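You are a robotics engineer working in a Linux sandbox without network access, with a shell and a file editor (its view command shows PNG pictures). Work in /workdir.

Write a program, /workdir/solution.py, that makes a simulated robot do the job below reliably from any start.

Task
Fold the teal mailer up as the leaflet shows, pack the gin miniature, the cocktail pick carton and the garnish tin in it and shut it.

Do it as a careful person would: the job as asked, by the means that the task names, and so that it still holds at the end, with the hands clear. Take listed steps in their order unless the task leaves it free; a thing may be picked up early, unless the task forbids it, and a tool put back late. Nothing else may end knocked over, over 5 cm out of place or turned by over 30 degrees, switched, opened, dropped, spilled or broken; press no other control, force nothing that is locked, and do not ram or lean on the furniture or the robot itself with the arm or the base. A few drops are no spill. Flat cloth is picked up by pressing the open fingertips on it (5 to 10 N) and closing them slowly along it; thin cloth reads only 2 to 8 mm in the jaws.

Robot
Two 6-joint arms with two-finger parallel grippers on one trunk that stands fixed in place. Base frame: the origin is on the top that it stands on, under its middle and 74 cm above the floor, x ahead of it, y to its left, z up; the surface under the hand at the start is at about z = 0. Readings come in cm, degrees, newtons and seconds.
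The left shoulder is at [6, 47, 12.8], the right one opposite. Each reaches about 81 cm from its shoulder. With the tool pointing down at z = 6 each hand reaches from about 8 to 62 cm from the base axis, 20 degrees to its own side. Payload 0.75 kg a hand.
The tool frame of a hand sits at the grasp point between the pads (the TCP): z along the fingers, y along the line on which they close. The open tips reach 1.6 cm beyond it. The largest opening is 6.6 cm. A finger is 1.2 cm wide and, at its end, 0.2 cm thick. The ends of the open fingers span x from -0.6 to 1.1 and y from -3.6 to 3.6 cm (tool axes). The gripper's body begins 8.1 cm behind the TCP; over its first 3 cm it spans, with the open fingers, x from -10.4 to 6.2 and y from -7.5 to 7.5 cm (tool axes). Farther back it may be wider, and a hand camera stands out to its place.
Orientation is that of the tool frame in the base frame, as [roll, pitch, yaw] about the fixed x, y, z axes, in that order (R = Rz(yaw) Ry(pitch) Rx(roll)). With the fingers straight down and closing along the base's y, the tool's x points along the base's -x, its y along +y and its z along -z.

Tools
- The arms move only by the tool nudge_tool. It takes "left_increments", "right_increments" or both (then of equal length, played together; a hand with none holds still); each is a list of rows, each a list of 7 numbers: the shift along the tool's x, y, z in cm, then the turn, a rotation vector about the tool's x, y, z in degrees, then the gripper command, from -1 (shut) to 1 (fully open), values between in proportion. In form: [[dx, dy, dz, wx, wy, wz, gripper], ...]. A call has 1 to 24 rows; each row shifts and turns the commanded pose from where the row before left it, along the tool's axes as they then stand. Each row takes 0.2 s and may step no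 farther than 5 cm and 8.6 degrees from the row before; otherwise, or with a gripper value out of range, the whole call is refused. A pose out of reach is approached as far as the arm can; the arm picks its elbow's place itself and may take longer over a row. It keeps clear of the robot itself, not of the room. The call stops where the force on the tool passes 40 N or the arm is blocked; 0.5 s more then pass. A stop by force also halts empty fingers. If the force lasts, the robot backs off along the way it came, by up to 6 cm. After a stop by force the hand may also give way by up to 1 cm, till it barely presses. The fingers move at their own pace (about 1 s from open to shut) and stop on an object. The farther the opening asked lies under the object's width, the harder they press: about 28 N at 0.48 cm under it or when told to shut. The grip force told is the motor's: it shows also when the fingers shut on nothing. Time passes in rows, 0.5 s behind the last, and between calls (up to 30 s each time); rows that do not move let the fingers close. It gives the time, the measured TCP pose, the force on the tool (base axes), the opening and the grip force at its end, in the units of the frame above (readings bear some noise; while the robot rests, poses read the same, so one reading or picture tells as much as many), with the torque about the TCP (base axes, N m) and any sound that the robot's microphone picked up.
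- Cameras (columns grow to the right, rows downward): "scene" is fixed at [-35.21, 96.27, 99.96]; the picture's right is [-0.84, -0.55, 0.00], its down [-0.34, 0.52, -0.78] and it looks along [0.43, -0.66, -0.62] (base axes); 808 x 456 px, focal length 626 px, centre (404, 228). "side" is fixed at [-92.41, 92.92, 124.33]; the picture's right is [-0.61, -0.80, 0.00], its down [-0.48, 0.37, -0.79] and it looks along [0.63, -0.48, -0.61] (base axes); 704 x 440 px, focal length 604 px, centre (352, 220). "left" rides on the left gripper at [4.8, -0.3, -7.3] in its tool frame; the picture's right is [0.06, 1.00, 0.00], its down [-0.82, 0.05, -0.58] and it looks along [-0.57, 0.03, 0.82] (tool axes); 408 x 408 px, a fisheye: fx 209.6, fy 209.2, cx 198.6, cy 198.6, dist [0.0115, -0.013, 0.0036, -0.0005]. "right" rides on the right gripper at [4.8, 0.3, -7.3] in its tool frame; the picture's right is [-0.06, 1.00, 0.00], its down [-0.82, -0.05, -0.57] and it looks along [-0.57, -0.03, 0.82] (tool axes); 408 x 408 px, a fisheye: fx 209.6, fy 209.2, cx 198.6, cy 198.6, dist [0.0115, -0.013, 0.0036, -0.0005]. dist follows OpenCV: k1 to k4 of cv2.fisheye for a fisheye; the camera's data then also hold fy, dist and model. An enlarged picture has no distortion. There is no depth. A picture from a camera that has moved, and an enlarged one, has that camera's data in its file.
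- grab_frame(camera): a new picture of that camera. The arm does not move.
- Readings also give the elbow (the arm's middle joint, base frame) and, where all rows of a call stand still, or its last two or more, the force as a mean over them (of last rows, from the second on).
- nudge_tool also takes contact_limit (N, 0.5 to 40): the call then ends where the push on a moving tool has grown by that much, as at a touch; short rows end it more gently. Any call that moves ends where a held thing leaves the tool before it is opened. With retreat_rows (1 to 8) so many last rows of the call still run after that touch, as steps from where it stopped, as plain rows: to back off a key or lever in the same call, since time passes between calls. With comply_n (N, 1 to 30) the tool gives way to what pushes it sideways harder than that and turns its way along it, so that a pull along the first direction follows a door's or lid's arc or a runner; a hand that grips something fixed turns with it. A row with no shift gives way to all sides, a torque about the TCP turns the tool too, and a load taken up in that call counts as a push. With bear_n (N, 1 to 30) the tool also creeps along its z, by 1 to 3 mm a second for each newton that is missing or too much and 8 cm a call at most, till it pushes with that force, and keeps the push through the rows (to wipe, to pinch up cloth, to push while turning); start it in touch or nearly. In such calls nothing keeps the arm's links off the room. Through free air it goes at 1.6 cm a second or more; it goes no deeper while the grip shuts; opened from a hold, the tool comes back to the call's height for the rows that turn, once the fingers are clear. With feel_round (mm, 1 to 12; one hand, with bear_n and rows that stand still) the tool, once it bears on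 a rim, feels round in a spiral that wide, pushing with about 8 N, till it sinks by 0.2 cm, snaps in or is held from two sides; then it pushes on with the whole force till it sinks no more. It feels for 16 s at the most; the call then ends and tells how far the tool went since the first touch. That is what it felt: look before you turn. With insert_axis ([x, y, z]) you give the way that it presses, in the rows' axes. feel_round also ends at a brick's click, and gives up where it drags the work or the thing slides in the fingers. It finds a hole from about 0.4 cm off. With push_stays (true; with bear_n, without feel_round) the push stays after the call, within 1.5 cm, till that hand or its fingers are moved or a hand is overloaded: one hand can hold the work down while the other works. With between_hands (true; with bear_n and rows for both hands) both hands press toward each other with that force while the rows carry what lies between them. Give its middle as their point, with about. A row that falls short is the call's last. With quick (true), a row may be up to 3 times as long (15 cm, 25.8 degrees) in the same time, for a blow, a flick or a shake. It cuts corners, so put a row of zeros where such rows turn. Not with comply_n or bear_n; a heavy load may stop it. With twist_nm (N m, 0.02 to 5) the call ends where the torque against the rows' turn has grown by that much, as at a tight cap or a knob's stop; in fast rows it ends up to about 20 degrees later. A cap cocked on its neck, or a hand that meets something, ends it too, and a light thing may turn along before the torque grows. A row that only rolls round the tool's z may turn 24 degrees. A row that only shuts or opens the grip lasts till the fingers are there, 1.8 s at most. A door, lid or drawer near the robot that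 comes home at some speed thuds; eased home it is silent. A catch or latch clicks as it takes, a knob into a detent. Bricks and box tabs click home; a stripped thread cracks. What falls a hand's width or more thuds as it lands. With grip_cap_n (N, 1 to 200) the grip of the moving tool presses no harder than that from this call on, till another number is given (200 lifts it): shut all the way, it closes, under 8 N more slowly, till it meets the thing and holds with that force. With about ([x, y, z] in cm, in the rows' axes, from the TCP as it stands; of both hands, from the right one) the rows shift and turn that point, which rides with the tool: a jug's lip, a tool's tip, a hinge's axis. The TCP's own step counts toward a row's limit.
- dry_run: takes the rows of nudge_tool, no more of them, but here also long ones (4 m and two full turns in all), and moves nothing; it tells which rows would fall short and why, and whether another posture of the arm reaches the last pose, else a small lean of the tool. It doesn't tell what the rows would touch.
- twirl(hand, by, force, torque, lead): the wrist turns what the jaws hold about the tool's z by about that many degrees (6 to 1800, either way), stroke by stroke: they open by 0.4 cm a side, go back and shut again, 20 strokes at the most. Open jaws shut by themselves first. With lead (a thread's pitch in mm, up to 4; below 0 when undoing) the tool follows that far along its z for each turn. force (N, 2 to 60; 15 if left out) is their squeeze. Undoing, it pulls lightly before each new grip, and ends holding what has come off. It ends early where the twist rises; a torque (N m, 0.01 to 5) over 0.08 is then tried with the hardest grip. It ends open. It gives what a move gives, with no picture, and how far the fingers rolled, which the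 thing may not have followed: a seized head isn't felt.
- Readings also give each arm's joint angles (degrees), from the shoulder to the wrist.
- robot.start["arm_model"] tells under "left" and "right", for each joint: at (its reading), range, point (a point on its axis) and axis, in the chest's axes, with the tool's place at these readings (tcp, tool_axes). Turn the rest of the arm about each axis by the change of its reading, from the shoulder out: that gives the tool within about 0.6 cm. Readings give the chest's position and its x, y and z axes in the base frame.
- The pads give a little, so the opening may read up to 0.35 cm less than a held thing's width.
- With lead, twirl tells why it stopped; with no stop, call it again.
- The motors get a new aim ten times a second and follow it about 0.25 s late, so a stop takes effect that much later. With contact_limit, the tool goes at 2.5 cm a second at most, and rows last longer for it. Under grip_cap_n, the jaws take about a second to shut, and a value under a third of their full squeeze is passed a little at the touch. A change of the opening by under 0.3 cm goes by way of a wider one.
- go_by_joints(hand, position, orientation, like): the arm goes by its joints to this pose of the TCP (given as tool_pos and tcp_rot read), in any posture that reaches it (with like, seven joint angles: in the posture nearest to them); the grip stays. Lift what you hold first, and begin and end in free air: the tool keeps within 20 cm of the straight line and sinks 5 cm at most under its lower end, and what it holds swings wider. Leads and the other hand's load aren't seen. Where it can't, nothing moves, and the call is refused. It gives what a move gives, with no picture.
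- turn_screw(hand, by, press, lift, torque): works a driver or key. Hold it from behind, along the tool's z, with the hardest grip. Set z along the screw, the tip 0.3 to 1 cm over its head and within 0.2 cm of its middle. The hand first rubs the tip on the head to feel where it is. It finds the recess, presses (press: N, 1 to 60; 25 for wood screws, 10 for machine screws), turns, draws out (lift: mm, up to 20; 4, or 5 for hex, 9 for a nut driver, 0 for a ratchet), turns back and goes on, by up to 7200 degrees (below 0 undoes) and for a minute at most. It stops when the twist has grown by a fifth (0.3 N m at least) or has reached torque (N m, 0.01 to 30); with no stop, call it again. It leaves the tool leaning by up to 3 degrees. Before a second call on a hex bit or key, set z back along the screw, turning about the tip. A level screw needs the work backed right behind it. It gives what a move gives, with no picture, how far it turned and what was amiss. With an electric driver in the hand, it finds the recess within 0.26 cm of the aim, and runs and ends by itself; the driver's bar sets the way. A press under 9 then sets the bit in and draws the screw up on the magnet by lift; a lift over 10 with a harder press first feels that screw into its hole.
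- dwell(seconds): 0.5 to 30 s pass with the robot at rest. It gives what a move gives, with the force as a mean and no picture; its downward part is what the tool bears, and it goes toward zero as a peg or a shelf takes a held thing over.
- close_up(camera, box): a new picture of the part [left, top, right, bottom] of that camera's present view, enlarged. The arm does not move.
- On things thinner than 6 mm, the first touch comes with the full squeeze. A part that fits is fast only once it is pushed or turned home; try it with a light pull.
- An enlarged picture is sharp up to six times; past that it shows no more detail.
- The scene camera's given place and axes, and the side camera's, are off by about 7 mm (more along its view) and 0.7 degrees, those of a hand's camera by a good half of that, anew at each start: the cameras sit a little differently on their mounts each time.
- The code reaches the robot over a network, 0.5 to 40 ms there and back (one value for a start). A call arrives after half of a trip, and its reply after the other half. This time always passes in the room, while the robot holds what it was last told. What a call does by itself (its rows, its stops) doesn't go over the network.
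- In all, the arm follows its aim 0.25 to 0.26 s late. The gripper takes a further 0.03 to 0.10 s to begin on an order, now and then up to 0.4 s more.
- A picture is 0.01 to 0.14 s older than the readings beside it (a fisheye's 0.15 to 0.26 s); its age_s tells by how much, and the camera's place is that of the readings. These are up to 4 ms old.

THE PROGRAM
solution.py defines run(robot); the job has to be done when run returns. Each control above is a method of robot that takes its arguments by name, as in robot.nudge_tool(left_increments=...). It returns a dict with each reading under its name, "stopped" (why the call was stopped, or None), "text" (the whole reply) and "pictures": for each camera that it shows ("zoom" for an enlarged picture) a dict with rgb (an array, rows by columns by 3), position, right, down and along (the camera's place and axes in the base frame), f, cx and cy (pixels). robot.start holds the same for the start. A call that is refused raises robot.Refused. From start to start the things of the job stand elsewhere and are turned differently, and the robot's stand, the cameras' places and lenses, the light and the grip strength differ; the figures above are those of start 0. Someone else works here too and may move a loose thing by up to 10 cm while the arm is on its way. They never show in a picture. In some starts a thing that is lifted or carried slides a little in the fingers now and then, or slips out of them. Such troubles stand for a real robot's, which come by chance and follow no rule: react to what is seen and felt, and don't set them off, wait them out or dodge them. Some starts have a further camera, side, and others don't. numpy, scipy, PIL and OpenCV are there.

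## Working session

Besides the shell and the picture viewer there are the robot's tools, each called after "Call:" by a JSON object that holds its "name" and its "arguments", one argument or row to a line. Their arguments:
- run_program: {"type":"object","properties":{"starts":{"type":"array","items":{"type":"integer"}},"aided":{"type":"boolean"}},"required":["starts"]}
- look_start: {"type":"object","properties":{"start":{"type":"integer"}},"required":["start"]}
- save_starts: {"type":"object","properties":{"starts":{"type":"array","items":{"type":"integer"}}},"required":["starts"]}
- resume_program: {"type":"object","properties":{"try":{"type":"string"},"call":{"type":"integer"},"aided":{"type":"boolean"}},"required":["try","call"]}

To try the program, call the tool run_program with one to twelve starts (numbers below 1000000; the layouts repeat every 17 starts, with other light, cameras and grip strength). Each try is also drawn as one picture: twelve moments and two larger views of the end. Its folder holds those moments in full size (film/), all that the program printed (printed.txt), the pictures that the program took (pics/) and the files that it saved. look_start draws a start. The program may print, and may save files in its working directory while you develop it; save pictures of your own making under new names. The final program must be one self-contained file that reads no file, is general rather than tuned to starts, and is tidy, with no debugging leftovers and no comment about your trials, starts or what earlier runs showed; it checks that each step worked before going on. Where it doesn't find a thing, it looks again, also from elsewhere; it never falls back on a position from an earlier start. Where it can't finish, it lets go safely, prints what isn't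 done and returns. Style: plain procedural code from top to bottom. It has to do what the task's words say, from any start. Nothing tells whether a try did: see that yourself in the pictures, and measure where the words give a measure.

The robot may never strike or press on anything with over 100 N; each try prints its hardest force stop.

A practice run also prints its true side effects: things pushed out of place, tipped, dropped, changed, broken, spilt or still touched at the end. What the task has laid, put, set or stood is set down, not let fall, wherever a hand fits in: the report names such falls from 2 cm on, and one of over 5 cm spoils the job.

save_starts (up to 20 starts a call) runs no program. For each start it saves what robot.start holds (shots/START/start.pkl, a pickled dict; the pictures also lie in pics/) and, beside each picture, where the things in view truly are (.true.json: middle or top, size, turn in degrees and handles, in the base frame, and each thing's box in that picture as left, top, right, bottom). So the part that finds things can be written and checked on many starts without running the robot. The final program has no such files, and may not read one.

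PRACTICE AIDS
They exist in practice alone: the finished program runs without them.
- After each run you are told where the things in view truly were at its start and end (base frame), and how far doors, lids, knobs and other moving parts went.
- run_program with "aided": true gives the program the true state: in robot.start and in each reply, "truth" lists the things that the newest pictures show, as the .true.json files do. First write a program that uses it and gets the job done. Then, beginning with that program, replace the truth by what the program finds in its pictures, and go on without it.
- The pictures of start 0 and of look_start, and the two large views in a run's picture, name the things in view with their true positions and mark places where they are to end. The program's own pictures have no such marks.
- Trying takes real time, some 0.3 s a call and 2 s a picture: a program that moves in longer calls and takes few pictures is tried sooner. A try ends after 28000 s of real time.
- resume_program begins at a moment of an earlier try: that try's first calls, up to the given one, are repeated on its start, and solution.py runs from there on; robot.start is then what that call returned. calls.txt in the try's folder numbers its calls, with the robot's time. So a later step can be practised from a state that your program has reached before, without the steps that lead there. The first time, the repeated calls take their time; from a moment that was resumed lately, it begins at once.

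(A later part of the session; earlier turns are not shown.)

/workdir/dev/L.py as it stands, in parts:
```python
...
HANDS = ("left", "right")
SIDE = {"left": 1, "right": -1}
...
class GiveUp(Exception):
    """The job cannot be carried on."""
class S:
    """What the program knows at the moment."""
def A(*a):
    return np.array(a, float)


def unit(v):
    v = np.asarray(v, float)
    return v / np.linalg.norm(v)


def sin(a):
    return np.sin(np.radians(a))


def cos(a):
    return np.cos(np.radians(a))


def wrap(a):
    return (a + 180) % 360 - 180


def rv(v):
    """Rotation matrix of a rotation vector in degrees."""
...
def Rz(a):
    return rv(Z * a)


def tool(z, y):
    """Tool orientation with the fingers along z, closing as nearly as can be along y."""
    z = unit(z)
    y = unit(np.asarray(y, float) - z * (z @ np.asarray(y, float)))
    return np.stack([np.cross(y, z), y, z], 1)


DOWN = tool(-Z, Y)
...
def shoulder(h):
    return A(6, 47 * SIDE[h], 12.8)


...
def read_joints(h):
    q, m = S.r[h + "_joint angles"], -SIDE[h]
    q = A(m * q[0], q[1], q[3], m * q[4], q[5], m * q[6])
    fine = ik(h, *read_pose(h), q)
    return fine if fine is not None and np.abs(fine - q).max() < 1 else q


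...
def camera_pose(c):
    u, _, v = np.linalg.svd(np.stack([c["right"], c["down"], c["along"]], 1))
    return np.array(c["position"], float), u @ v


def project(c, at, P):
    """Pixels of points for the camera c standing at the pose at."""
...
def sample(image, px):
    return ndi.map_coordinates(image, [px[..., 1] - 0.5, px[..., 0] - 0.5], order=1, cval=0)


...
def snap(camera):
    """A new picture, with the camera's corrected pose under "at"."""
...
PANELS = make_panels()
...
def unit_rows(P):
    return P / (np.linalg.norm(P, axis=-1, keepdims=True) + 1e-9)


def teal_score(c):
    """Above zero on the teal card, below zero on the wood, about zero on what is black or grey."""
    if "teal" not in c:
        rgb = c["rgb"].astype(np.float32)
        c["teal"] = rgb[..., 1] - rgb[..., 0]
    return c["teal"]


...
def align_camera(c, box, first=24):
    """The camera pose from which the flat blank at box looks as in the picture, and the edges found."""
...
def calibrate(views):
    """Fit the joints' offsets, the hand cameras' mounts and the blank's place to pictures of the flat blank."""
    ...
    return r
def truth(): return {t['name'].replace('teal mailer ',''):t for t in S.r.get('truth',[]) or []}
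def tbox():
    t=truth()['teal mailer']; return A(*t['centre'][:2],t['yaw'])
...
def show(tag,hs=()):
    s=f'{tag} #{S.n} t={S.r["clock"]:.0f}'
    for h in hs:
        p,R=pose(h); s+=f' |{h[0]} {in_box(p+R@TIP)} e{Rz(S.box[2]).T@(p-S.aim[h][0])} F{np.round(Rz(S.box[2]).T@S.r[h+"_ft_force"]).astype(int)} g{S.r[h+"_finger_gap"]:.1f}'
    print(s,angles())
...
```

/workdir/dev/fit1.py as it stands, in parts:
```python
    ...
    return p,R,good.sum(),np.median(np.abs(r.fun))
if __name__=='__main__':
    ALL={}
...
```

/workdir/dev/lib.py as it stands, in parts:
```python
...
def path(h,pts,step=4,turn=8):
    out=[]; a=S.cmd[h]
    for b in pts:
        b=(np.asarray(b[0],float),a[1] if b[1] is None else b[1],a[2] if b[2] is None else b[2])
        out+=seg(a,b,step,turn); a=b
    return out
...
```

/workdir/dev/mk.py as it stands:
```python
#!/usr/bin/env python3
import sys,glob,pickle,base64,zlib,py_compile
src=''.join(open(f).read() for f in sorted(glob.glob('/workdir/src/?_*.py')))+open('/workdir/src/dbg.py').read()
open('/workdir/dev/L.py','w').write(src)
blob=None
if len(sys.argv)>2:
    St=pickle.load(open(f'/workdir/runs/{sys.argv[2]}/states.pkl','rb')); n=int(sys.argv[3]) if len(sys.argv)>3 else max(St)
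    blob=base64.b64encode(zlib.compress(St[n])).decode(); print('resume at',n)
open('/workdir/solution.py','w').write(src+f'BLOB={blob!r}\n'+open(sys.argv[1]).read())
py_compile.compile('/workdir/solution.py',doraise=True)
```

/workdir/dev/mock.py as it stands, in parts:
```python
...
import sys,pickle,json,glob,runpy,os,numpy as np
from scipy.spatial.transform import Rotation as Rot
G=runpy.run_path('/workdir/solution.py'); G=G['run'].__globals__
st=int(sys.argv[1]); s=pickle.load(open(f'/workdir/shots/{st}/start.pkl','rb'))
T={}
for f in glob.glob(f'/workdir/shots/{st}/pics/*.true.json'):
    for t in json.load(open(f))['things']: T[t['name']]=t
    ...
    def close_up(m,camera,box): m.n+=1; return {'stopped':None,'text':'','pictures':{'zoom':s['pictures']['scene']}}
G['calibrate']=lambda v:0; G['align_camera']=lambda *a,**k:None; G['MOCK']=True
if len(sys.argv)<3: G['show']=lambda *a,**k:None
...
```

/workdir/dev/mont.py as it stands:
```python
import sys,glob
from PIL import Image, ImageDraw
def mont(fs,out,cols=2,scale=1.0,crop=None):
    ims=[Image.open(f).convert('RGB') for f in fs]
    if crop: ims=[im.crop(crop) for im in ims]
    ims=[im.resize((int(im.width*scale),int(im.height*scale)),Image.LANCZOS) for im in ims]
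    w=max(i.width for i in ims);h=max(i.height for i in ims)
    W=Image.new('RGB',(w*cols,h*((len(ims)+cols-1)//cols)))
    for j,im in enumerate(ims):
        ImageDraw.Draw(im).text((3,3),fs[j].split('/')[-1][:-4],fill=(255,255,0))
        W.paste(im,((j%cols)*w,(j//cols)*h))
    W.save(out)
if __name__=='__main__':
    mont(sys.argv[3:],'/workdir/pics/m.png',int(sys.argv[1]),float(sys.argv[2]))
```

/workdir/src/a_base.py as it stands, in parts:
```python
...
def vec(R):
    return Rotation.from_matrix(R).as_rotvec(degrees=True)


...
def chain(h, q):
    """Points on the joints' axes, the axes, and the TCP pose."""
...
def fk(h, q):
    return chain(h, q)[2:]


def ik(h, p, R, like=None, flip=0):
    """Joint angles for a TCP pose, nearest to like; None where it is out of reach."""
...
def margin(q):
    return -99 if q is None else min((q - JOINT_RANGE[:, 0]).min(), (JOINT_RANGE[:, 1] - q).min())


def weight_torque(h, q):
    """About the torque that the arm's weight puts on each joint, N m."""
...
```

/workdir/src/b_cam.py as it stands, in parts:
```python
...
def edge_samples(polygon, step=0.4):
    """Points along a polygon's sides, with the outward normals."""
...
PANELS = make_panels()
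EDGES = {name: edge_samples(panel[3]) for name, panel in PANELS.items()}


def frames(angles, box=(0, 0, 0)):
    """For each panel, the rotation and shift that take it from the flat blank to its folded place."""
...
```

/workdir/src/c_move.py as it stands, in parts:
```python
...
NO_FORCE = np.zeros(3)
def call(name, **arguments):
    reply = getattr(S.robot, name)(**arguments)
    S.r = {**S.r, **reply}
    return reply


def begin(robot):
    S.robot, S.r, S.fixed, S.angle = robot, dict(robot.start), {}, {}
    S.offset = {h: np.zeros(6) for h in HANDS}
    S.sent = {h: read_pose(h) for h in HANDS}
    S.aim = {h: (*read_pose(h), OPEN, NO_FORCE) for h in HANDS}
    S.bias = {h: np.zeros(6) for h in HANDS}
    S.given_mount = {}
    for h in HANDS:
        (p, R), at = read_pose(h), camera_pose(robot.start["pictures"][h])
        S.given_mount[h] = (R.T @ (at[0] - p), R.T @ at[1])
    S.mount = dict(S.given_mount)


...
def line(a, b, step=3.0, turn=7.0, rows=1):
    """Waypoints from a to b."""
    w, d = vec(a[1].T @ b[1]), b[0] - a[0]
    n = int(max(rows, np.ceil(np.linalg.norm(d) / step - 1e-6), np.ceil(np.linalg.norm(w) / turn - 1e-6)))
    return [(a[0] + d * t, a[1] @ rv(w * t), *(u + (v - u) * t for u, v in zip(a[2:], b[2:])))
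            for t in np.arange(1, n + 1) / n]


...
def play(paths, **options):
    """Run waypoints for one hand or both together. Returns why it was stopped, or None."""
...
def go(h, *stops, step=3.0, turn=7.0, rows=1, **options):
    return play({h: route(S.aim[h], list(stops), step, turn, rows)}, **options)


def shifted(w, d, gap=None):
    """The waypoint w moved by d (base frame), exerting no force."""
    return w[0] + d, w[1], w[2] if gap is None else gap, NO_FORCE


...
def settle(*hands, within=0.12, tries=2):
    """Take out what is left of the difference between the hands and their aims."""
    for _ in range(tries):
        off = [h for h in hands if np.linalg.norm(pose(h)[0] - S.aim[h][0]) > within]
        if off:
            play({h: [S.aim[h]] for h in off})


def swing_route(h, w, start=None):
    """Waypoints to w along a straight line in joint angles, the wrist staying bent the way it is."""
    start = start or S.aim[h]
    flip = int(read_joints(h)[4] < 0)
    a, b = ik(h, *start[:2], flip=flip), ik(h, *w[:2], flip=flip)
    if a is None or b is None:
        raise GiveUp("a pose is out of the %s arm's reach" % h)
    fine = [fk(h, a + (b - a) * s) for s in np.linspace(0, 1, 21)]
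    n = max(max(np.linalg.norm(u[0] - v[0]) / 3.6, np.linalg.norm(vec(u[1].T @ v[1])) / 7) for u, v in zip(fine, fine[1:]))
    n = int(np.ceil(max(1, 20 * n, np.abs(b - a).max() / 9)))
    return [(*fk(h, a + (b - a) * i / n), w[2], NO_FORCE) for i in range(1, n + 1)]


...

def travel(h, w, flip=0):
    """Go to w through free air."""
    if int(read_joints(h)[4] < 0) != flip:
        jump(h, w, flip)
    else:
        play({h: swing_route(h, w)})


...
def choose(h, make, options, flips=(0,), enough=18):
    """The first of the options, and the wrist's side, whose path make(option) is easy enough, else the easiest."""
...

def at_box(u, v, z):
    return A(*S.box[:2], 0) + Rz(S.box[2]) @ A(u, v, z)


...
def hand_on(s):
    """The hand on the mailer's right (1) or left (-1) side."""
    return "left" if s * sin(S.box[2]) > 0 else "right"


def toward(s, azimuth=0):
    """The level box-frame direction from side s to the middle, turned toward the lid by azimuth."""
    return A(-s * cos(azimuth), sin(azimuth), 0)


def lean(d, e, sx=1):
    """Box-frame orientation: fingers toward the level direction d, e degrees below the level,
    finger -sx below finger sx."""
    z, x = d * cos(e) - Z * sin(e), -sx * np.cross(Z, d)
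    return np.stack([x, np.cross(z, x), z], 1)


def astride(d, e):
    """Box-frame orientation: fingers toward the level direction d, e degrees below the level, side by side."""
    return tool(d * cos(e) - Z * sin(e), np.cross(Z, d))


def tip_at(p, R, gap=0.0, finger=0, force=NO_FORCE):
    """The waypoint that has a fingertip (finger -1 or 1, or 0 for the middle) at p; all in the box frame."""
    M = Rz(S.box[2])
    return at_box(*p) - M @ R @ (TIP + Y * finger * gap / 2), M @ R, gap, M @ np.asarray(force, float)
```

```bash
cd /workdir && python3 - <<'E'
import re
s=open('src/c_move.py').read()
s=s.replace("finger -sx below finger sx.","finger sx below the other.")
open('src/c_move.py','w').write(s)
E
echo 'def main(): pass' > dev/e0.py; python3 dev/mk.py dev/e0.py
cat > dev/rect.py <<'E'
import sys; sys.path.insert(0,'/workdir/dev')
from L import *
import json,glob
from PIL import Image
def load(st):
    s=pickle.load(open(f'/workdir/shots/{st}/start.pkl','rb')); T={}
    for f in glob.glob(f'/workdir/shots/{st}/pics/*.true.json'):
        for t in json.load(open(f))['things']: T[t['name']]=t
    return s,T
if __name__=='__main__':
  ims=[]
  for st in range(17):
    s,T=load(st); m=T['teal mailer']; S.box=A(*m['centre'][:2],m['yaw'])
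    c=s['pictures']['scene']; k=3.0
    Yy,Xx=np.meshgrid(np.arange(60,-60,-1/k),np.arange(60,-25,-1/k))
    P=np.stack([Xx,Yy,0*Xx],-1)
    px=project(c,camera_pose(c),P).astype(np.float32)-.5
    im=cv2.remap(c['rgb'],px[...,0],px[...,1],cv2.INTER_LINEAR)
    def pp(p): return (int((60-p[1])*k),int((60-p[0])*k))
    for n in PANELS: cv2.polylines(im,[np.array([pp(at_box(*p,0)) for p in PANELS[n][3]])],True,(255,255,0))
    for n,col in(('gin miniature',(0,255,0)),('cocktail pick carton',(255,60,60)),('garnish tin',(255,255,255))):
        if n in T:
            t=T[n]; cv2.polylines(im,[np.array([pp(A(*t['centre'])+Rz(t['yaw'])@A(a*t['size'][0]/2,b*t['size'][1]/2,0)) for a,b in((1,1),(1,-1),(-1,-1),(-1,1))])],True,col)
    cv2.circle(im,pp(A(0,0,0)),int(4*k),(255,0,0))
    for h in HANDS: cv2.circle(im,pp(shoulder(h)),int(11*k),(255,0,255))
    cv2.putText(im,str(st),(5,20),0,.7,(255,255,255),2)
    ims.append(im)
    print(st,[n for n in T if not n.startswith('teal')and n not in('gin miniature','cocktail pick carton','garnish tin')],[ (n[:3],T[n]['centre'][:2]) for n in ('gin miniature','cocktail pick carton','garnish tin') if n in T])
  ims+= [ims[0]*0]*3
  Image.fromarray(np.vstack([np.hstack(ims[i*4:i*4+4]) for i in range(5)])).save('/workdir/pics/m.png')
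E
python3 dev/rect.py
```

```text
0 [] [('gin', [1.9, 22.0]), ('coc', [25.9, -45.3]), ('gar', [25.8, -33.7])]
1 ['leaflet'] [('gin', [2.7, 14.6]), ('coc', [23.4, -37.0]), ('gar', [23.6, -52.0])]
2 [] [('gin', [5.4, -31.6]), ('coc', [18.0, 31.0]), ('gar', [24.2, 19.9])]
3 [] [('gin', [4.6, -26.3]), ('coc', [12.7, 31.3]), ('gar', [26.5, 34.9])]
4 [] [('gin', [30.1, -28.4]), ('coc', [35.3, 27.5]), ('gar', [7.7, 33.7])]
5 [] [('gin', [28.0, -26.6]), ('coc', [8.3, 22.2]), ('gar', [18.1, 36.9])]
6 [] [('gin', [10.7, -24.0]), ('coc', [4.9, 20.5]), ('gar', [26.8, 31.4])]
7 [] [('gin', [15.1, -27.8]), ('coc', [28.3, 42.3]), ('gar', [29.8, 32.3])]
8 [] [('gin', [32.2, -26.7]), ('coc', [17.8, 33.8]), ('gar', [22.1, 43.2])]
9 [] [('gin', [18.9, -25.9]), ('coc', [1.8, 19.8]), ('gar', [16.2, 33.3])]
10 [] [('gin', [28.1, -25.4]), ('coc', [18.9, 35.3]), ('gar', [30.7, 33.8])]
11 [] [('gin', [4.4, -24.8]), ('coc', [4.9, 29.5]), ('gar', [20.1, 25.2])]
12 [] [('gin', [4.1, -30.8]), ('coc', [25.3, 19.9]), ('gar', [7.9, 32.2])]
13 [] [('gin', [3.3, -22.0]), ('coc', [24.9, 30.1]), ('gar', [11.5, 34.1])]
14 [] [('gin', [17.7, -25.8]), ('coc', [27.1, 38.0]), ('gar', [13.5, 35.1])]
15 [] [('gin', [24.6, -23.8]), ('coc', [12.7, 60.5]), ('gar', [25.6, 55.1])]
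16 [] [('gin', [10.2, -24.8]), ('coc', [15.2, 22.3]), ('gar', [3.3, 22.5])]
```

View /workdir/pics/m.png

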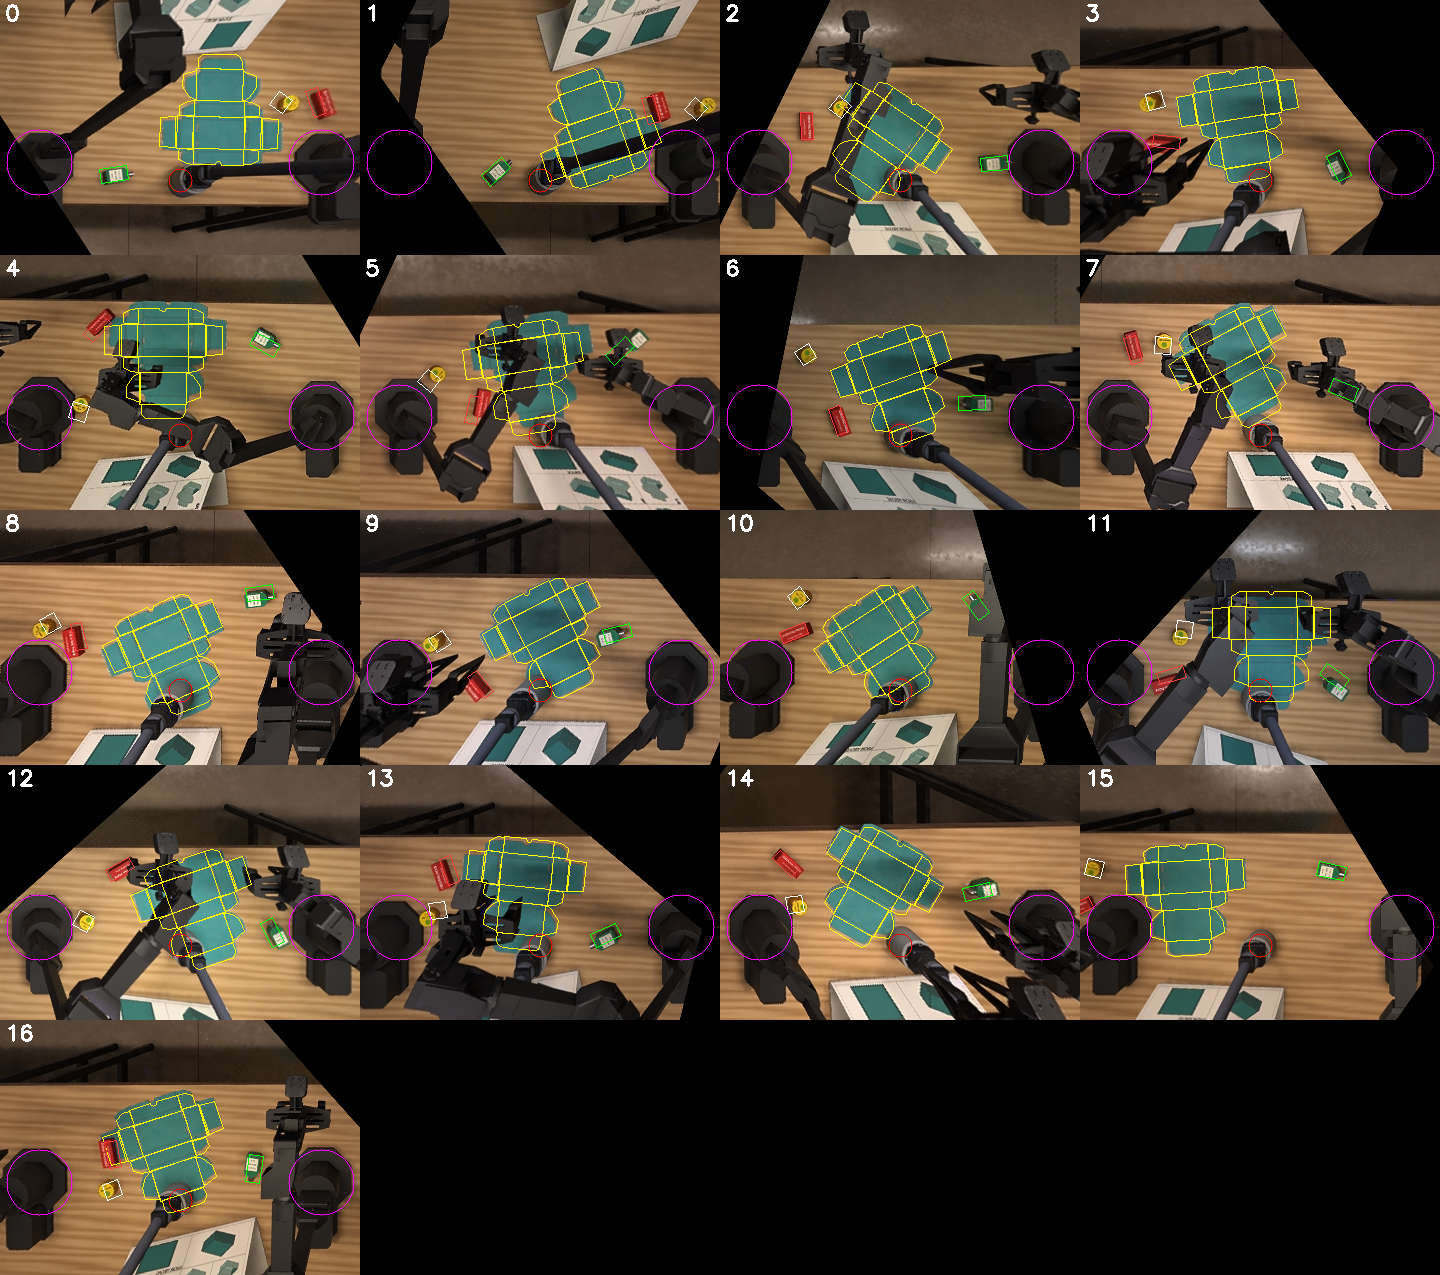

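```bash
cd /workdir && cat > dev/t2.py <<'E'
from rect import *
for st in range(17):
    s,T=load(st); S.r=s
    print(st,*[f"{h[0]} {np.round(s[h+'_tool_pos']).astype(int)} {np.round(read_joints(h)).astype(int)}" for h in HANDS],np.round(s['pictures']['scene']['position']).astype(int),'side' in s['pictures'])
E
cd dev && python3 t2.py
```

```text
0 l [40 47 20] [ 0 -4 99  0 85  0] r [ 32 -34  32] [ 27 -10  83   0 108  27] [-35  96 100] True
1 l [40 47 27] [ 0 -4 87  0 97  0] r [ 27 -37  27] [ 25 -23 105   0  99  25] [-41  53  87] True
2 l [44 32 21] [-22   9  82   0  89 -22] r [34 -9 25] [ 53  27  47   0 107  53] [ 52  74 106] True
3 l [32 47 26] [  1 -18 101   0  97   1] r [29  0 20] [ 64  41  33   0 108  64] [ 68 -49  65] True
4 l [41 32 24] [-23   5  82   0  94 -23] r [29 -2 20] [ 63  34  44   0 103  63] [ 78 -81 146] True
5 l [35 30 24] [-31  -3  92   0  92 -31] r [29  0 20] [ 64  40  33   0 107  64] [ 70  87 151] True
6 l [30 30 33] [-36  -9  80   0 110 -36] r [29 -3 23] [ 63  33  42   0 106  63] [36 75 62] True
7 l [35 41 33] [-12  -8  79   0 109 -12] r [29  0 20] [ 64  38  37   0 106  64] [ 76  90 151] True
8 l [29 45 26] [ -6 -23 107   0  97  -6] r [ 40 -47  20] [ 0 -4 99  0 85  0] [ 72 -60  72] True
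9 l [42 30 21] [-26   8  84   0  89 -26] r [29 -3 20] [ 63  31  49   0 101  63] [ 83 -76  77] True
10 l [31 42 32] [-12 -17  91   0 107 -12] r [ 40 -47  20] [ 0 -4 99  0 85  0] [ 44 -65  86] True
11 l [37 20 21] [-41  10  81   0  89 -41] r [35 -6 20] [ 55  32  48   0 101  55] [52 36 83] True
12 l [37 20 21] [-41  10  82   0  89 -41] r [ 34 -10  21] [53 21 65  0 95 53] [ 73  53 104] True
13 l [36 45 24] [ -3 -11 101   0  91  -3] r [29 -1 20] [ 63  36  41   0 104  63] [ 64 -33  75] True
14 l [30 29 33] [-37  -7  79   0 109 -37] r [29  1 20] [ 65  50  16   0 116  65] [108 114  94] True
15 l [30 35 33] [-26 -14  86   0 108 -26] r [ 40 -47  20] [ 0 -4 99  0 85  0] [ 62 -45  95] True
16 l [32 27 30] [-38  -4  80   0 104 -38] r [ 40 -47  20] [ 0 -4 99  0 85  0] [ 78 -67 108] True
```

```bash
cd /workdir && ls runs/*/pics | grep -c png; ls runs/003_start15/pics runs/004_start3/pics runs/005_start3/pics | grep -v json | tr '\n' ' '; ls pics
```

```text
279
runs/003_start15/pics: 000_left.png 000_right.png 000_scene.png 000_side.png 005_zoom.png 006_zoom.png 007_zoom.png 008_zoom.png 009_zoom.png 010_zoom.png 011_zoom.png 012_zoom.png 013_zoom.png 016_zoom.png 018_zoom.png 020_zoom.png 023_zoom.png 026_zoom.png  runs/004_start3/pics: 000_left.png 000_right.png 000_scene.png 000_side.png 003_zoom.png  runs/005_start3/pics: 000_left.png 000_right.png 000_scene.png 000_side.png 003_zoom.png 007_zoom.png 010_zoom.png 014_zoom.png 016_scene.png 022_scene.png 024_scene.png 026_scene.png blank.png
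leaf.png
m.png
m0.png
m1.png
m2.png
rect15.npy
```

```bash
cd /workdir && python3 dev/mont.py 3 0.62 runs/003_start15/pics/0{16,18,20,23,26}_zoom.png runs/005_start3/pics/007_zoom.png
```

```text
(no output)
```

View /workdir/pics/m.png

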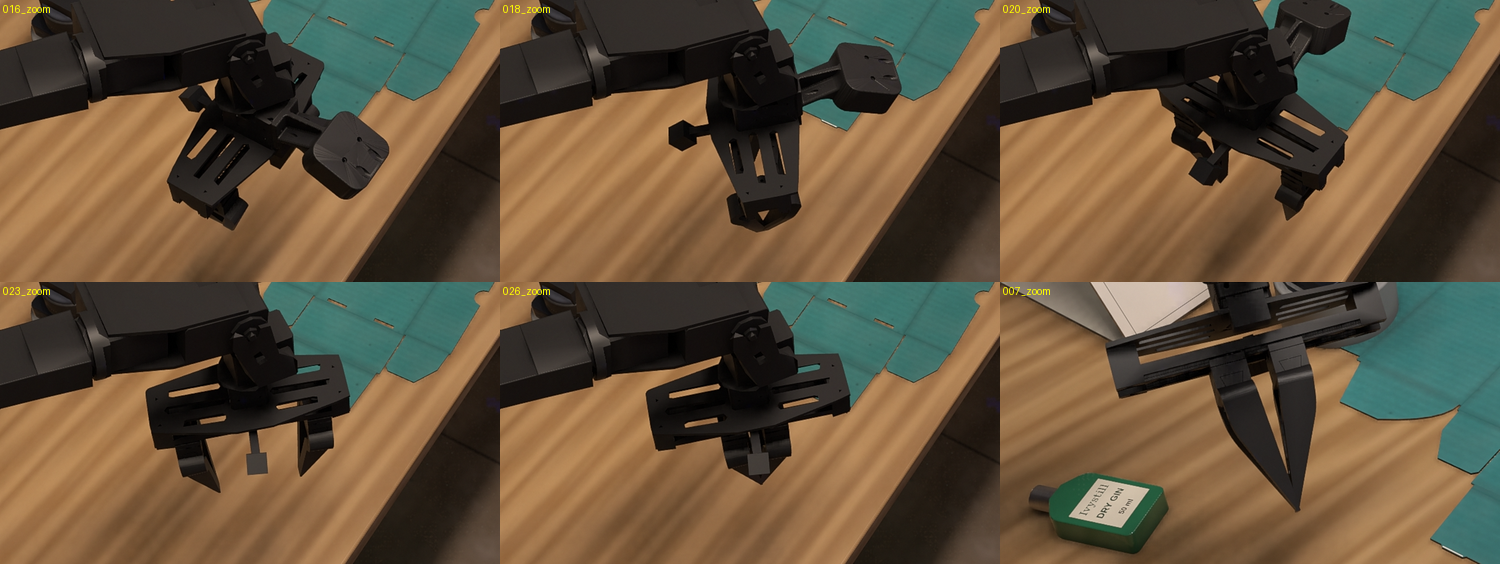

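```bash
cd /workdir && cat > src/d_survey.py <<'E'


# ---------------------------------------------------------------- finding the blank

GRID = 0.5


def from_above(c, image, centre, half, z=0.0):
    """An image of the camera c laid out on the level z: rows along x, columns along y; zero where it is not seen."""
    x, y = (centre[i] + np.arange(-half, half + 0.01, GRID) for i in (0, 1))
    P = np.stack(np.broadcast_arrays(x[:, None], y[None, :], z), -1)
    ahead = unit_rows(P - c["at"][0]) @ c["at"][1][:, 2] > 0.35
    return sample(image, project(c, c["at"], P)) * ahead


def blank_pattern(yaw):
    """The flat blank from above: 1 on the card, -1 on a band round it."""
    n = int(31 / GRID)
    card = np.zeros((2 * n + 1, 2 * n + 1), np.uint8)
    for *_, outline in PANELS.values():
        corners = (np.asarray(outline, float) @ Rz(yaw)[:2, :2].T / GRID + n)[:, ::-1]
        cv2.fillPoly(card, [np.round(8 * corners).astype(np.int32)], 1, shift=3)
    return (2.0 * card - cv2.dilate(card, np.ones((11, 11), np.uint8))).astype(np.float32) / card.sum()


def match_blank(c, centre, within, yaws):
    """How well, and where, the flat blank's shape fits the picture best."""
    teal = teal_score(c)
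    top = from_above(c, np.float32(teal > 14) - np.float32(teal < -12), centre, within + 31).astype(np.float32)
    best = (-9, None)
    for yaw in yaws:
        _, score, _, (j, i) = cv2.minMaxLoc(cv2.matchTemplate(top, blank_pattern(yaw), cv2.TM_CCORR))
        if score > best[0]:
            best = (score, A(centre[0] - within + i * GRID, centre[1] - within + j * GRID, wrap(yaw)))
    return best


def lookout(h, azimuth=65, x=24, y=30):
    """A high place beside the work, the camera turned to the middle by azimuth."""
    return A(x, y * SIDE[h], 31), Rz(-azimuth * SIDE[h]) @ DOWN, OPEN, NO_FORCE


def find_blank():
    play({h: line(S.aim[h], shifted(S.aim[h], Z * max(0.1, 27 - S.aim[h][0][2]))) for h in HANDS})
    for where in ((65, 24, 30), (110, 38, 30), (20, 22, 22)):
        play({h: swing_route(h, lookout(h, *where)) for h in HANDS})
        views = [snap(camera) for camera in ("left", "right", "scene")]
        score, S.box = max((match_blank(c, (20, 0), 45, range(0, 360, 5)) for c in views), key=lambda m: m[0])
        if score > 0.8:
            return views
    raise GiveUp("the flat mailer was not found")


def study_blank(c):
    """Find the blank's edges in a picture from a camera whose pose is only roughly known."""
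    score, box = match_blank(c, S.box, 8, S.box[2] + np.arange(-14, 15, 2))
    if score < 0.3:
        return False
    turn = Rz(S.box[2] - box[2])
    c["at"] = A(*S.box[:2], 0) + turn @ (c["at"][0] - A(*box[:2], 0)), turn @ c["at"][1]
    aligned = align_camera(c, S.box, 12)
    if aligned:
        c["at"], c["found"] = aligned
    return bool(aligned)


def calibrate_arms():
    """Let each hand look at the blank from several sides, and learn from that where hands and cameras truly are."""
    views = []
    for h in HANDS:
        p = at_box(0, 2, 13)
        reach = np.linalg.norm((p - shoulder(h))[:2])
        d = unit((p - shoulder(h)) * [1, 1, 0])
        across = np.cross(Z, d)
        for back, tilt, azimuth, roll in ((6, 0, 0, 0), (8, 35, 90, 70), (2, 35, 0, 30), (8, 35, 270, -70), (12, 25, 180, -20)):
            R = rv((across * cos(azimuth) + d * sin(azimuth)) * -tilt) @ tool(-Z, Rz(roll) @ across)
            places = [(p - d * (back + more), R, OPEN, NO_FORCE) for more in range(0, 40, 2)]
            travel(h, choose(h, lambda w: [w], places, enough=12)[0])
            play({h: [S.aim[h]]})
            c = snap(h)
            if study_blank(c):
                views.append(c)
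        travel(h, lookout(h))
    if min(sum(c["hand"] == h for c in views) for h in HANDS) < 3:
        raise GiveUp("the hands' cameras do not see the flat mailer well enough")
    return calibrate(views), views
E
cat > dev/t3.py <<'E'
from rect import *
import time
for st in range(17):
    s,T=load(st); m=T['teal mailer']; b=A(*m['centre'][:2],m['yaw'])
    out=[]
    for k,c in s['pictures'].items():
        c=dict(c); c['at']=camera_pose(c); t=time.time(); sc,box=match_blank(c,(20,0),45,range(0,360,5)); d=box-b; d[2]=wrap(d[2]); out.append(f'{k[:2]} {sc:.2f} {np.round(d).astype(int)}')
    print(st,*out,round(time.time()-t,2))
E
python3 dev/mk.py dev/e0.py; cd dev; python3 t3.py
```

```text
Traceback (most recent call last):
  File "/workdir/dev/t3.py", line 7, in <module>
    c=dict(c); c['at']=camera_pose(c); t=time.time(); sc,box=match_blank(c,(20,0),45,range(0,360,5)); d=box-b; d[2]=wrap(d[2]); out.append(f'{k[:2]} {sc:.2f} {np.round(d).astype(int)}')
                                                             ~~~~~~~~~~~^^^^^^^^^^^^^^^^^^^^^^^^^^^^
  File "/workdir/dev/L.py", line 699, in match_blank
    _, score, _, (j, i) = cv2.minMaxLoc(cv2.matchTemplate(top, blank_pattern(yaw), cv2.TM_CCORR))
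                                        ~~~~~~~~~~~~~~~~~^^^^^^^^^^^^^^^^^^^^^^^^^^^^^^^^^^^^^^^
cv2.error: OpenCV(4.12.0) /io/opencv/modules/imgproc/src/templmatch.cpp:1168: error: (-215:Assertion failed) (depth == CV_8U || depth == CV_32F) && type == _templ.type() && _img.dims() <= 2 in function 'matchTemplate'
```

```bash
cd /workdir && sed -i 's|return (2.0 \* card - cv2.dilate(card, np.ones((11, 11), np.uint8))).astype(np.float32) / card.sum()|return np.float32((2.0 * card - cv2.dilate(card, np.ones((11, 11), np.uint8))) / card.sum())|' src/d_survey.py; python3 dev/mk.py dev/e0.py; cd dev; python3 t3.py
```

```text
0 sc 1.24 [-1 -1  1] ri 0.93 [-2 -2  6] le 0.10 [-8 44 61] si 1.18 [1 0 1] 0.1
1 sc 1.10 [ 0 -1  1] ri 0.88 [0 0 1] le 0.10 [54 36 11] si 1.26 [0 0 1] 0.1
2 sc 0.90 [1 1 0] ri 0.48 [-1  1  0] le 0.17 [ -5  23 160] si 1.24 [0 1 0] 0.1
3 sc 1.25 [0 0 1] ri 0.87 [ 0  2 -4] le 0.51 [-1  2  1] si 1.23 [0 1 1] 0.1
4 sc 1.04 [ 2 -1  0] ri 1.02 [ 0 -3  5] le 0.50 [-2  0  0] si 0.91 [0 0 0] 0.1
5 sc 0.85 [ 3 -2  1] ri 0.95 [0 0 1] le 0.66 [ 1 -1  1] si 0.84 [0 0 1] 0.1
6 sc 1.19 [0 1 1] ri 0.88 [-1  0  1] le 1.08 [4 0 1] si 1.28 [-1  0  1] 0.1
7 sc 1.00 [2 1 2] ri 1.02 [0 2 2] le 0.85 [ 1 -3  2] si 1.11 [0 0 2] 0.1
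8 sc 1.20 [-2  1  2] ri 0.09 [-12 -38 102] le 0.36 [ 2 -2  2] si 1.23 [ 0 -1  2] 0.1
9 sc 1.29 [ 0  1 -2] ri 0.86 [ 0 -2 -2] le 0.16 [ 1 -1  3] si 0.97 [ 0 -1  3] 0.1
10 sc 1.24 [ 0 -2 -3] ri 0.12 [-10 -43  72] le 0.67 [ 2 -4  2] si 1.24 [ 1 -1  2] 0.11
11 sc 0.78 [-2  1  0] ri 0.59 [ 1 -1  0] le 0.36 [  3  -1 -65] si 0.77 [ 1 -1  0] 0.1
12 sc 0.89 [0 0 1] ri 0.46 [ 0  2 -4] le 0.27 [1 0 1] si 1.24 [ 0 -1  1] 0.1
13 sc 1.08 [-1  1  1] ri 0.88 [0 0 1] le 0.30 [ 1 -1  1] si 0.99 [0 0 1] 0.1
14 sc 1.34 [1 0 0] ri 0.92 [0 1 0] le 1.11 [1 0 0] si 1.39 [-2  0  0] 0.1
15 sc 1.26 [ 0 -1  2] ri 0.11 [-14 -52 112] le 0.91 [1 0 2] si 1.26 [0 0 2] 0.1
16 sc 1.21 [1 1 2] ri 0.10 [-15 -36 102] le 0.74 [-1  2 -3] si 1.15 [-1  2  2] 0.11
```

```bash
cd /workdir && python3 - <<'E'
s=open('src/c_move.py').read()
a=s.index('def swing_route'); b=s.index('def at_box')
new='''# Balls (x, y, z, radius) in the tool frame that cover the gripper's body and one finger.
BODY = np.array([[0, 5.7, -9.3, 2.3], [0, -5.7, -9.3, 2.3], [0, 2.4, -9.8, 2.7], [0, -2.4, -9.8, 2.7], [4.9, 0, -7.5, 1.5],
                 [-8.3, 0, -10.6, 2.9], [-4.5, 0, -12, 2], [0, 0, -14, 3], [0, 0, -19, 3.6]])
FINGER = np.array([[0.35, 0.25, 1.0, 0.65], [0.3, 0.7, -0.5, 1.1], [0.15, 1.2, -2.7, 1.6], [0, 1.5, -5.8, 2.0]])
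POST_RADIUS = 3.0


def other(h):
    return HANDS[1 - HANDS.index(h)]


def balls(h, q, gap):
    """Middles and radii of balls that cover an arm; the first eight are the fingers'."""
    P, _, p, R = chain(h, q)
    finger = FINGER + [0, gap / 2, 0, 0]
    hand = np.r_[finger, finger * [1, -1, 1, 1], BODY]
    forearm = P[4] + np.arange(0.2, 1.1, 0.2)[:, None] * (P[2] - P[4])
    return np.r_[p + hand[:, :3] @ R.T, forearm], np.r_[hand[:, 3], [3.5] * 5]


def card_points(angles=None):
    """Points all over the mailer's raised panels."""
    F = frames(S.angle if angles is None else angles, S.box)
    P = np.concatenate([SURFACES[name] @ F[name][0].T + F[name][1] for name in PANELS])
    return np.r_[P[P[:, 2] > 0.5], [[0, 0, -99]]]


def room(h, q, gap, card, fingers=False):
    """The least distance from an arm to the post, the other arm, the table and the card."""
    P, r = balls(h, q, gap)
    Q, s = balls(other(h), read_joints(other(h)) + S.offset[other(h)], S.aim[other(h)][2])
    k = 0 if fingers else 8
    return min((np.linalg.norm(P[:, :2], axis=1) - r).min() - POST_RADIUS - 1, (cdist(P, Q) - r[:, None] - s).min() - 1,
               (P[k:, 2] - r[k:]).min(), (cdist(P[k:], card).min(1) - r[k:]).min())


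def ease(h, waypoints, flip=0, card=None):
    """How far a path keeps from the arm's limits and the stretched wrist (degrees) and from obstacles (mm)."""
    worst, before, card = 99, None, card_points() if card is None else card
    for p, R, gap, _ in waypoints:
        q = ik(h, p, R, flip=flip)
        if q is None or before is not None and np.abs(q - before).max() > 120:
            return -99
        worst, before = min(worst, margin(q), 1.5 * (abs(q[4]) - 6), q[2] - 16, 10 * room(h, q, gap, card)), q
    return worst


def choose(h, make, options, flips=(0,), enough=15, card=None):
    """The first of the options, and the wrist's side, whose path make(option) is easy enough, else the easiest."""
    best = (-99, None, None)
    for flip in flips:
        for option in options:
            score = ease(h, make(option), flip, card)
            if score >= enough:
                return option, flip
            if score > best[0]:
                best = (score, option, flip)
    if best[0] < 0:
        raise GiveUp("the %s arm finds no posture for the next move" % h)
    return best[1:]


def joint_line(h, a, b):
    """Joint angles from a to b, in steps that rows can take."""
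    fine = [fk(h, a + (b - a) * s) for s in np.linspace(0, 1, 11)]
    n = max(max(np.linalg.norm(u[0] - v[0]) / 3.6, np.linalg.norm(vec(u[1].T @ v[1])) / 7) for u, v in zip(fine, fine[1:]))
    n = int(np.ceil(max(1, 10 * n, np.abs(b - a).max() / 9)))
    return [a + (b - a) * i / n for i in range(1, n + 1)]


def swing_route(h, w):
    """Waypoints to w along a straight line in joint angles, the wrist staying bent the way it is."""
    flip = int(read_joints(h)[4] < 0)
    return [(*fk(h, q), w[2], NO_FORCE) for q in joint_line(h, ik(h, *S.aim[h][:2], flip=flip), ik(h, *w[:2], flip=flip))]


def jump(h, q, gap):
    """Go to the angles q by the joints, which lets the wrist bend over to the other side."""
    aim, q, m = (*fk(h, q), gap, NO_FORCE), q - S.offset[h], -SIDE[h]
    p, R = fk(h, q)
    call("go_by_joints", hand=h, position=p.tolist(),
         orientation=Rotation.from_matrix(R).as_euler("xyz", degrees=True).tolist(),
         like=A(m * q[0], q[1], 0, q[2], m * q[3], q[4], m * q[5]).tolist())
    sag = A(0, 0.2, 0.08, 0, 0, 0) * np.abs(weight_torque(h, q))
    S.sent[h], S.aim[h], S.bias[h] = fk(h, q + sag), aim, np.zeros(6)


def travel(h, w, flip=0, gap=None):
    """Go to w through free air, by way of higher places if the straight way is not clear."""
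    now, card = int(read_joints(h)[4] < 0), card_points()
    a, b = ik(h, *S.aim[h][:2], flip=now), ik(h, *w[:2], flip=flip)
    if a is None or b is None:
        raise GiveUp("a pose is out of the %s arm's reach" % h)
    need = min(1.2, room(h, a, S.aim[h][2], card, True) - 0.1, room(h, b, w[2], card, True) - 0.1)
    best = (-99, None)
    for out, up in ((0, 0), (0, 4), (4, 8), (8, 4), (8, 14), (14, 10), (14, 20), (22, 20))[3 * (now != flip):]:
        d = A(0.2 * out, SIDE[h] * out, up)
        via = [ik(h, S.aim[h][0] + d, S.aim[h][1], flip=now), ik(h, w[0] + d, w[1], flip=flip)]
        if min(map(margin, via)) > 2 and min(abs(q[4]) for q in via) > 7:
            legs = [joint_line(h, *ends) for ends in ((a, via[0]), via, (via[1], b))]
            gaps = (S.aim[h][2], w[2], w[2])
            clear = min(room(h, q, g, card, True) - (2 if i == 1 and now != flip else 0)
                        for i, (leg, g) in enumerate(zip(legs, gaps)) for q in leg)
            best = max(best, (clear, legs), key=lambda option: option[0])
            if clear >= need:
                break
    if best[0] < need - 1:
        raise GiveUp("the %s arm finds no clear way" % h)
    legs = [[(*fk(h, q), g, NO_FORCE) for q in leg] for leg, g in zip(best[1], gaps)]
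    if now == flip:
        return play({h: legs[0] + legs[1] + legs[2]})
    play({h: legs[0] + [shifted(legs[0][-1], 0, w[2])]})
    jump(h, best[1][1][-1], w[2])
    return play({h: legs[2]})


'''
s=s[:a]+new+s[b:]
s=s.replace("def travel(h, w, flip=0, gap=None):","def travel(h, w, flip=0):")
open('src/c_move.py','w').write(s)
s=open('src/a_base.py').read()
s=s.replace("from scipy.spatial.transform import Rotation","from scipy.spatial.distance import cdist\nfrom scipy.spatial.transform import Rotation")
open('src/a_base.py','w').write(s)
s=open('src/b_cam.py').read()
s=s.replace('''EDGES = {name: edge_samples(panel[3]) for name, panel in PANELS.items()}
''','''EDGES = {name: edge_samples(panel[3]) for name, panel in PANELS.items()}
SURFACES = {name: np.concatenate([P.mean(0) + (P[::3] - P.mean(0)) * k for k in (1, 0.7, 0.4, 0.1)])
            for name, (P, _) in EDGES.items()}
''')
open('src/b_cam.py','w').write(s)
s=open('src/d_survey.py').read()
s=s.replace("if score > 0.8:","if score > 0.7:").replace("        reach = np.linalg.norm((p - shoulder(h))[:2])\n","")
s=s.replace('''def find_blank():
''','''def find_blank():
    S.box = A(99, 0, 0)
''')
open('src/d_survey.py','w').write(s)
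E
cat > src/e_fold.py <<'E'


# ---------------------------------------------------------------- holding and shifting the mailer

def side_of(h):
    return 1 if hand_on(1) == h else -1


def pressing(u, v, azimuth, e, s, height=0.0, force=0.0):
    """The waypoint for shut fingers from side s, height above the card at (u, v), pressing with force."""
    return tip_at((u, v, 0.11 + 0.52 * cos(e) + height), astride(toward(s, azimuth), e), force=(0, 0, -force))


def hold_down(h, u, v, postures, force=15, card=None):
    """Press the card onto the table at (u, v), in the first easy one of the postures (azimuth, lean)."""
    s = side_of(h)
    posture, flip = choose(h, lambda o: [pressing(u, v, *o, s, 4), pressing(u, v, *o, s)], postures, card=card)
    travel(h, pressing(u, v, *posture, s, 4), flip)
    go(h, pressing(u, v, *posture, s, 0.4))
    settle(h, tries=1)
    go(h, pressing(u, v, *posture, s), pressing(u, v, *posture, s, force=force), rows=3)


def let_go(*hands, up=5):
    play({h: line(S.aim[h], shifted(S.aim[h], Z * 0.2), rows=2) + [shifted(S.aim[h], Z * up * k) for k in (0.3, 1)]
          for h in hands})


def slide_mailer(goal):
    """Press on the floor panel with both hands and slide the mailer to the goal."""
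    start, turn = S.box, wrap(goal[2] - S.box[2])
    n = int(max(np.linalg.norm((goal - start)[:2]), abs(turn) / 4, 3))
    places = [start + A(*(goal - start)[:2], turn) * i / n for i in range(n + 1)]

    def path(h, posture, force=10):
        out = []
        for i, S.box in enumerate(places):
            s = side_of(h)
            out.append(pressing(7 * s, 0, posture[0] + s * turn * (i / n - 0.5) * posture[2], posture[1], s, 0, force))
        S.box = start
        return out

    paths = {}
    for h in HANDS:
        postures = [(a, e, k) for k in (0, 1) for a in (0, -20, 20, -40, 40) for e in (52, 62)]
        posture = choose(h, lambda o: path(h, o)[::max(1, n // 3)], postures)[0]
        paths[h] = path(h, posture)
        travel(h, shifted(paths[h][0], Z * 4))
    play({h: line(S.aim[h], shifted(paths[h][0], Z * 0.4)) for h in HANDS})
    play({h: line(S.aim[h], paths[h][0], rows=3) for h in HANDS})
    play(paths)
    S.box = places[-1]
    let_go(*HANDS)
E
cat > dev/e13.py <<'E'
def main():
    find_blank(); print(S.box,tbox())
    e,v=calibrate_arms(); print(len(v),round(e,2),S.box,tbox()); show('cal')
    slide_mailer(A(S.box[0]+3,S.box[1]+7*np.sign(-S.box[1]),90*np.sign(S.box[2])))
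    call('grab_frame',camera='scene'); show('slid',HANDS); print(S.box)
E
python3 - <<'E'
s=open('/workdir/dev/mock.py').read()
s=s.replace("G['calibrate']=lambda v:0; G['align_camera']=lambda *a,**k:None; G['MOCK']=True","""G['calibrate']=lambda v:0; G['align_camera']=lambda *a,**k:None; G['MOCK']=True; G['study_blank']=lambda c:True
G['match_blank']=lambda *a:(1,np.array([*T['teal mailer']['centre'][:2],T['teal mailer']['yaw']],float))
G['fit_mailer']=lambda v,box,angle,**k:(box,angle,99)
if os.path.exists('/workdir/dev/mock_extra.py'): exec(open('/workdir/dev/mock_extra.py').read())""")
open('/workdir/dev/mock.py','w').write(s)
E
python3 dev/mk.py dev/e13.py; for s in 11 12 1 15; do python3 dev/mock.py $s; done
```

```text
Traceback (most recent call last):
  File "/workdir/solution.py", line 917, in run
    main()
    ~~~~^^
  File "/workdir/solution.py", line 923, in main
    find_blank(); print(S.box,tbox())
    ~~~~~~~~~~^^
  File "/workdir/solution.py", line 771, in find_blank
    play({h: line(S.aim[h], shifted(S.aim[h], Z * max(0.1, 27 - S.aim[h][0][2]))) for h in HANDS})
    ~~~~^^^^^^^^^^^^^^^^^^^^^^^^^^^^^^^^^^^^^^^^^^^^^^^^^^^^^^^^^^^^^^^^^^^^^^^^^^^^^^^^^^^^^^^^^^
  File "/workdir/solution.py", line 527, in play
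    wanted = {h: commands(h, p[:24]) for h, p in paths.items()}
                 ~~~~~~~~^^^^^^^^^^^
  File "/workdir/solution.py", line 512, in commands
    raise GiveUp("a pose is out of the %s arm's reach" % h)
<run_path>.GiveUp: a pose is out of the right arm's reach

mock ok t= 0 calls 0
[ 18.4  -3.7 109. ] [ 18.4  -3.7 109. ]
10 0 [ 18.4  -3.7 109. ] [ 18.4  -3.7 109. ]
[21.4  3.3 90. ]
mock ok t= 67 calls 45
[ 10.6 -20.3 -71. ] [ 10.6 -20.3 -71. ]
10 0 [ 10.6 -20.3 -71. ] [ 10.6 -20.3 -71. ]
[ 13.6 -13.3 -90. ]
mock ok t= 68 calls 45
[22.6 25.1 93. ] [22.6 25.1 93. ]
10 0 [22.6 25.1 93. ] [22.6 25.1 93. ]
[25.6 18.1 90. ]
mock ok t= 65 calls 44
```

```bash
cd /workdir && python3 - <<'E'
s=open('src/d_survey.py').read()
s=s.replace("    play({h: line(S.aim[h], shifted(S.aim[h], Z * max(0.1, 27 - S.aim[h][0][2]))) for h in HANDS})\n","")
open('src/d_survey.py','w').write(s)
E
python3 dev/mk.py dev/e13.py; for s in 11 14; do python3 dev/mock.py $s; done
```

```text
[22.3 -3.8 90. ] [22.3 -3.8 90. ]
10 0 [22.3 -3.8 90. ] [22.3 -3.8 90. ]
[25.3  3.2 90. ]
mock ok t= 64 calls 44Traceback (most recent call last):
  File "/workdir/dev/mock.py", line 52, in <module>
    os.makedirs('/tmp/mock',exist_ok=True); os.chdir('/tmp/mock'); m=Mock(); G['run'](m); print('mock ok t=',round(m.t),'calls',m.n)
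                                                                     ~~~~^^
  File "/workdir/dev/mock.py", line 20, in __init__
    m.start={**s,**m.reply(),'pictures':s['pictures']}
                   ~~~~~~~^^
  File "/workdir/dev/mock.py", line 25, in reply
    r.update({h+'_tool_pos':list(m.p[h][0]),h+'_tcp_rot':list(Rot.from_matrix(m.p[h][1]).as_euler('xyz',degrees=True)),h+'_joint angles':[k*q[0],q[1],0,q[2],k*q[3],q[4],k*q[5]],h+'_ft_force':[0,0,0],h+'_moment':[0,0,0],h+'_finger_gap':3.3*(m.g[h]+1),h+'_grasp_force':0})
                                                                                                                                            ~^^^
TypeError: 'NoneType' object is not subscriptable
```

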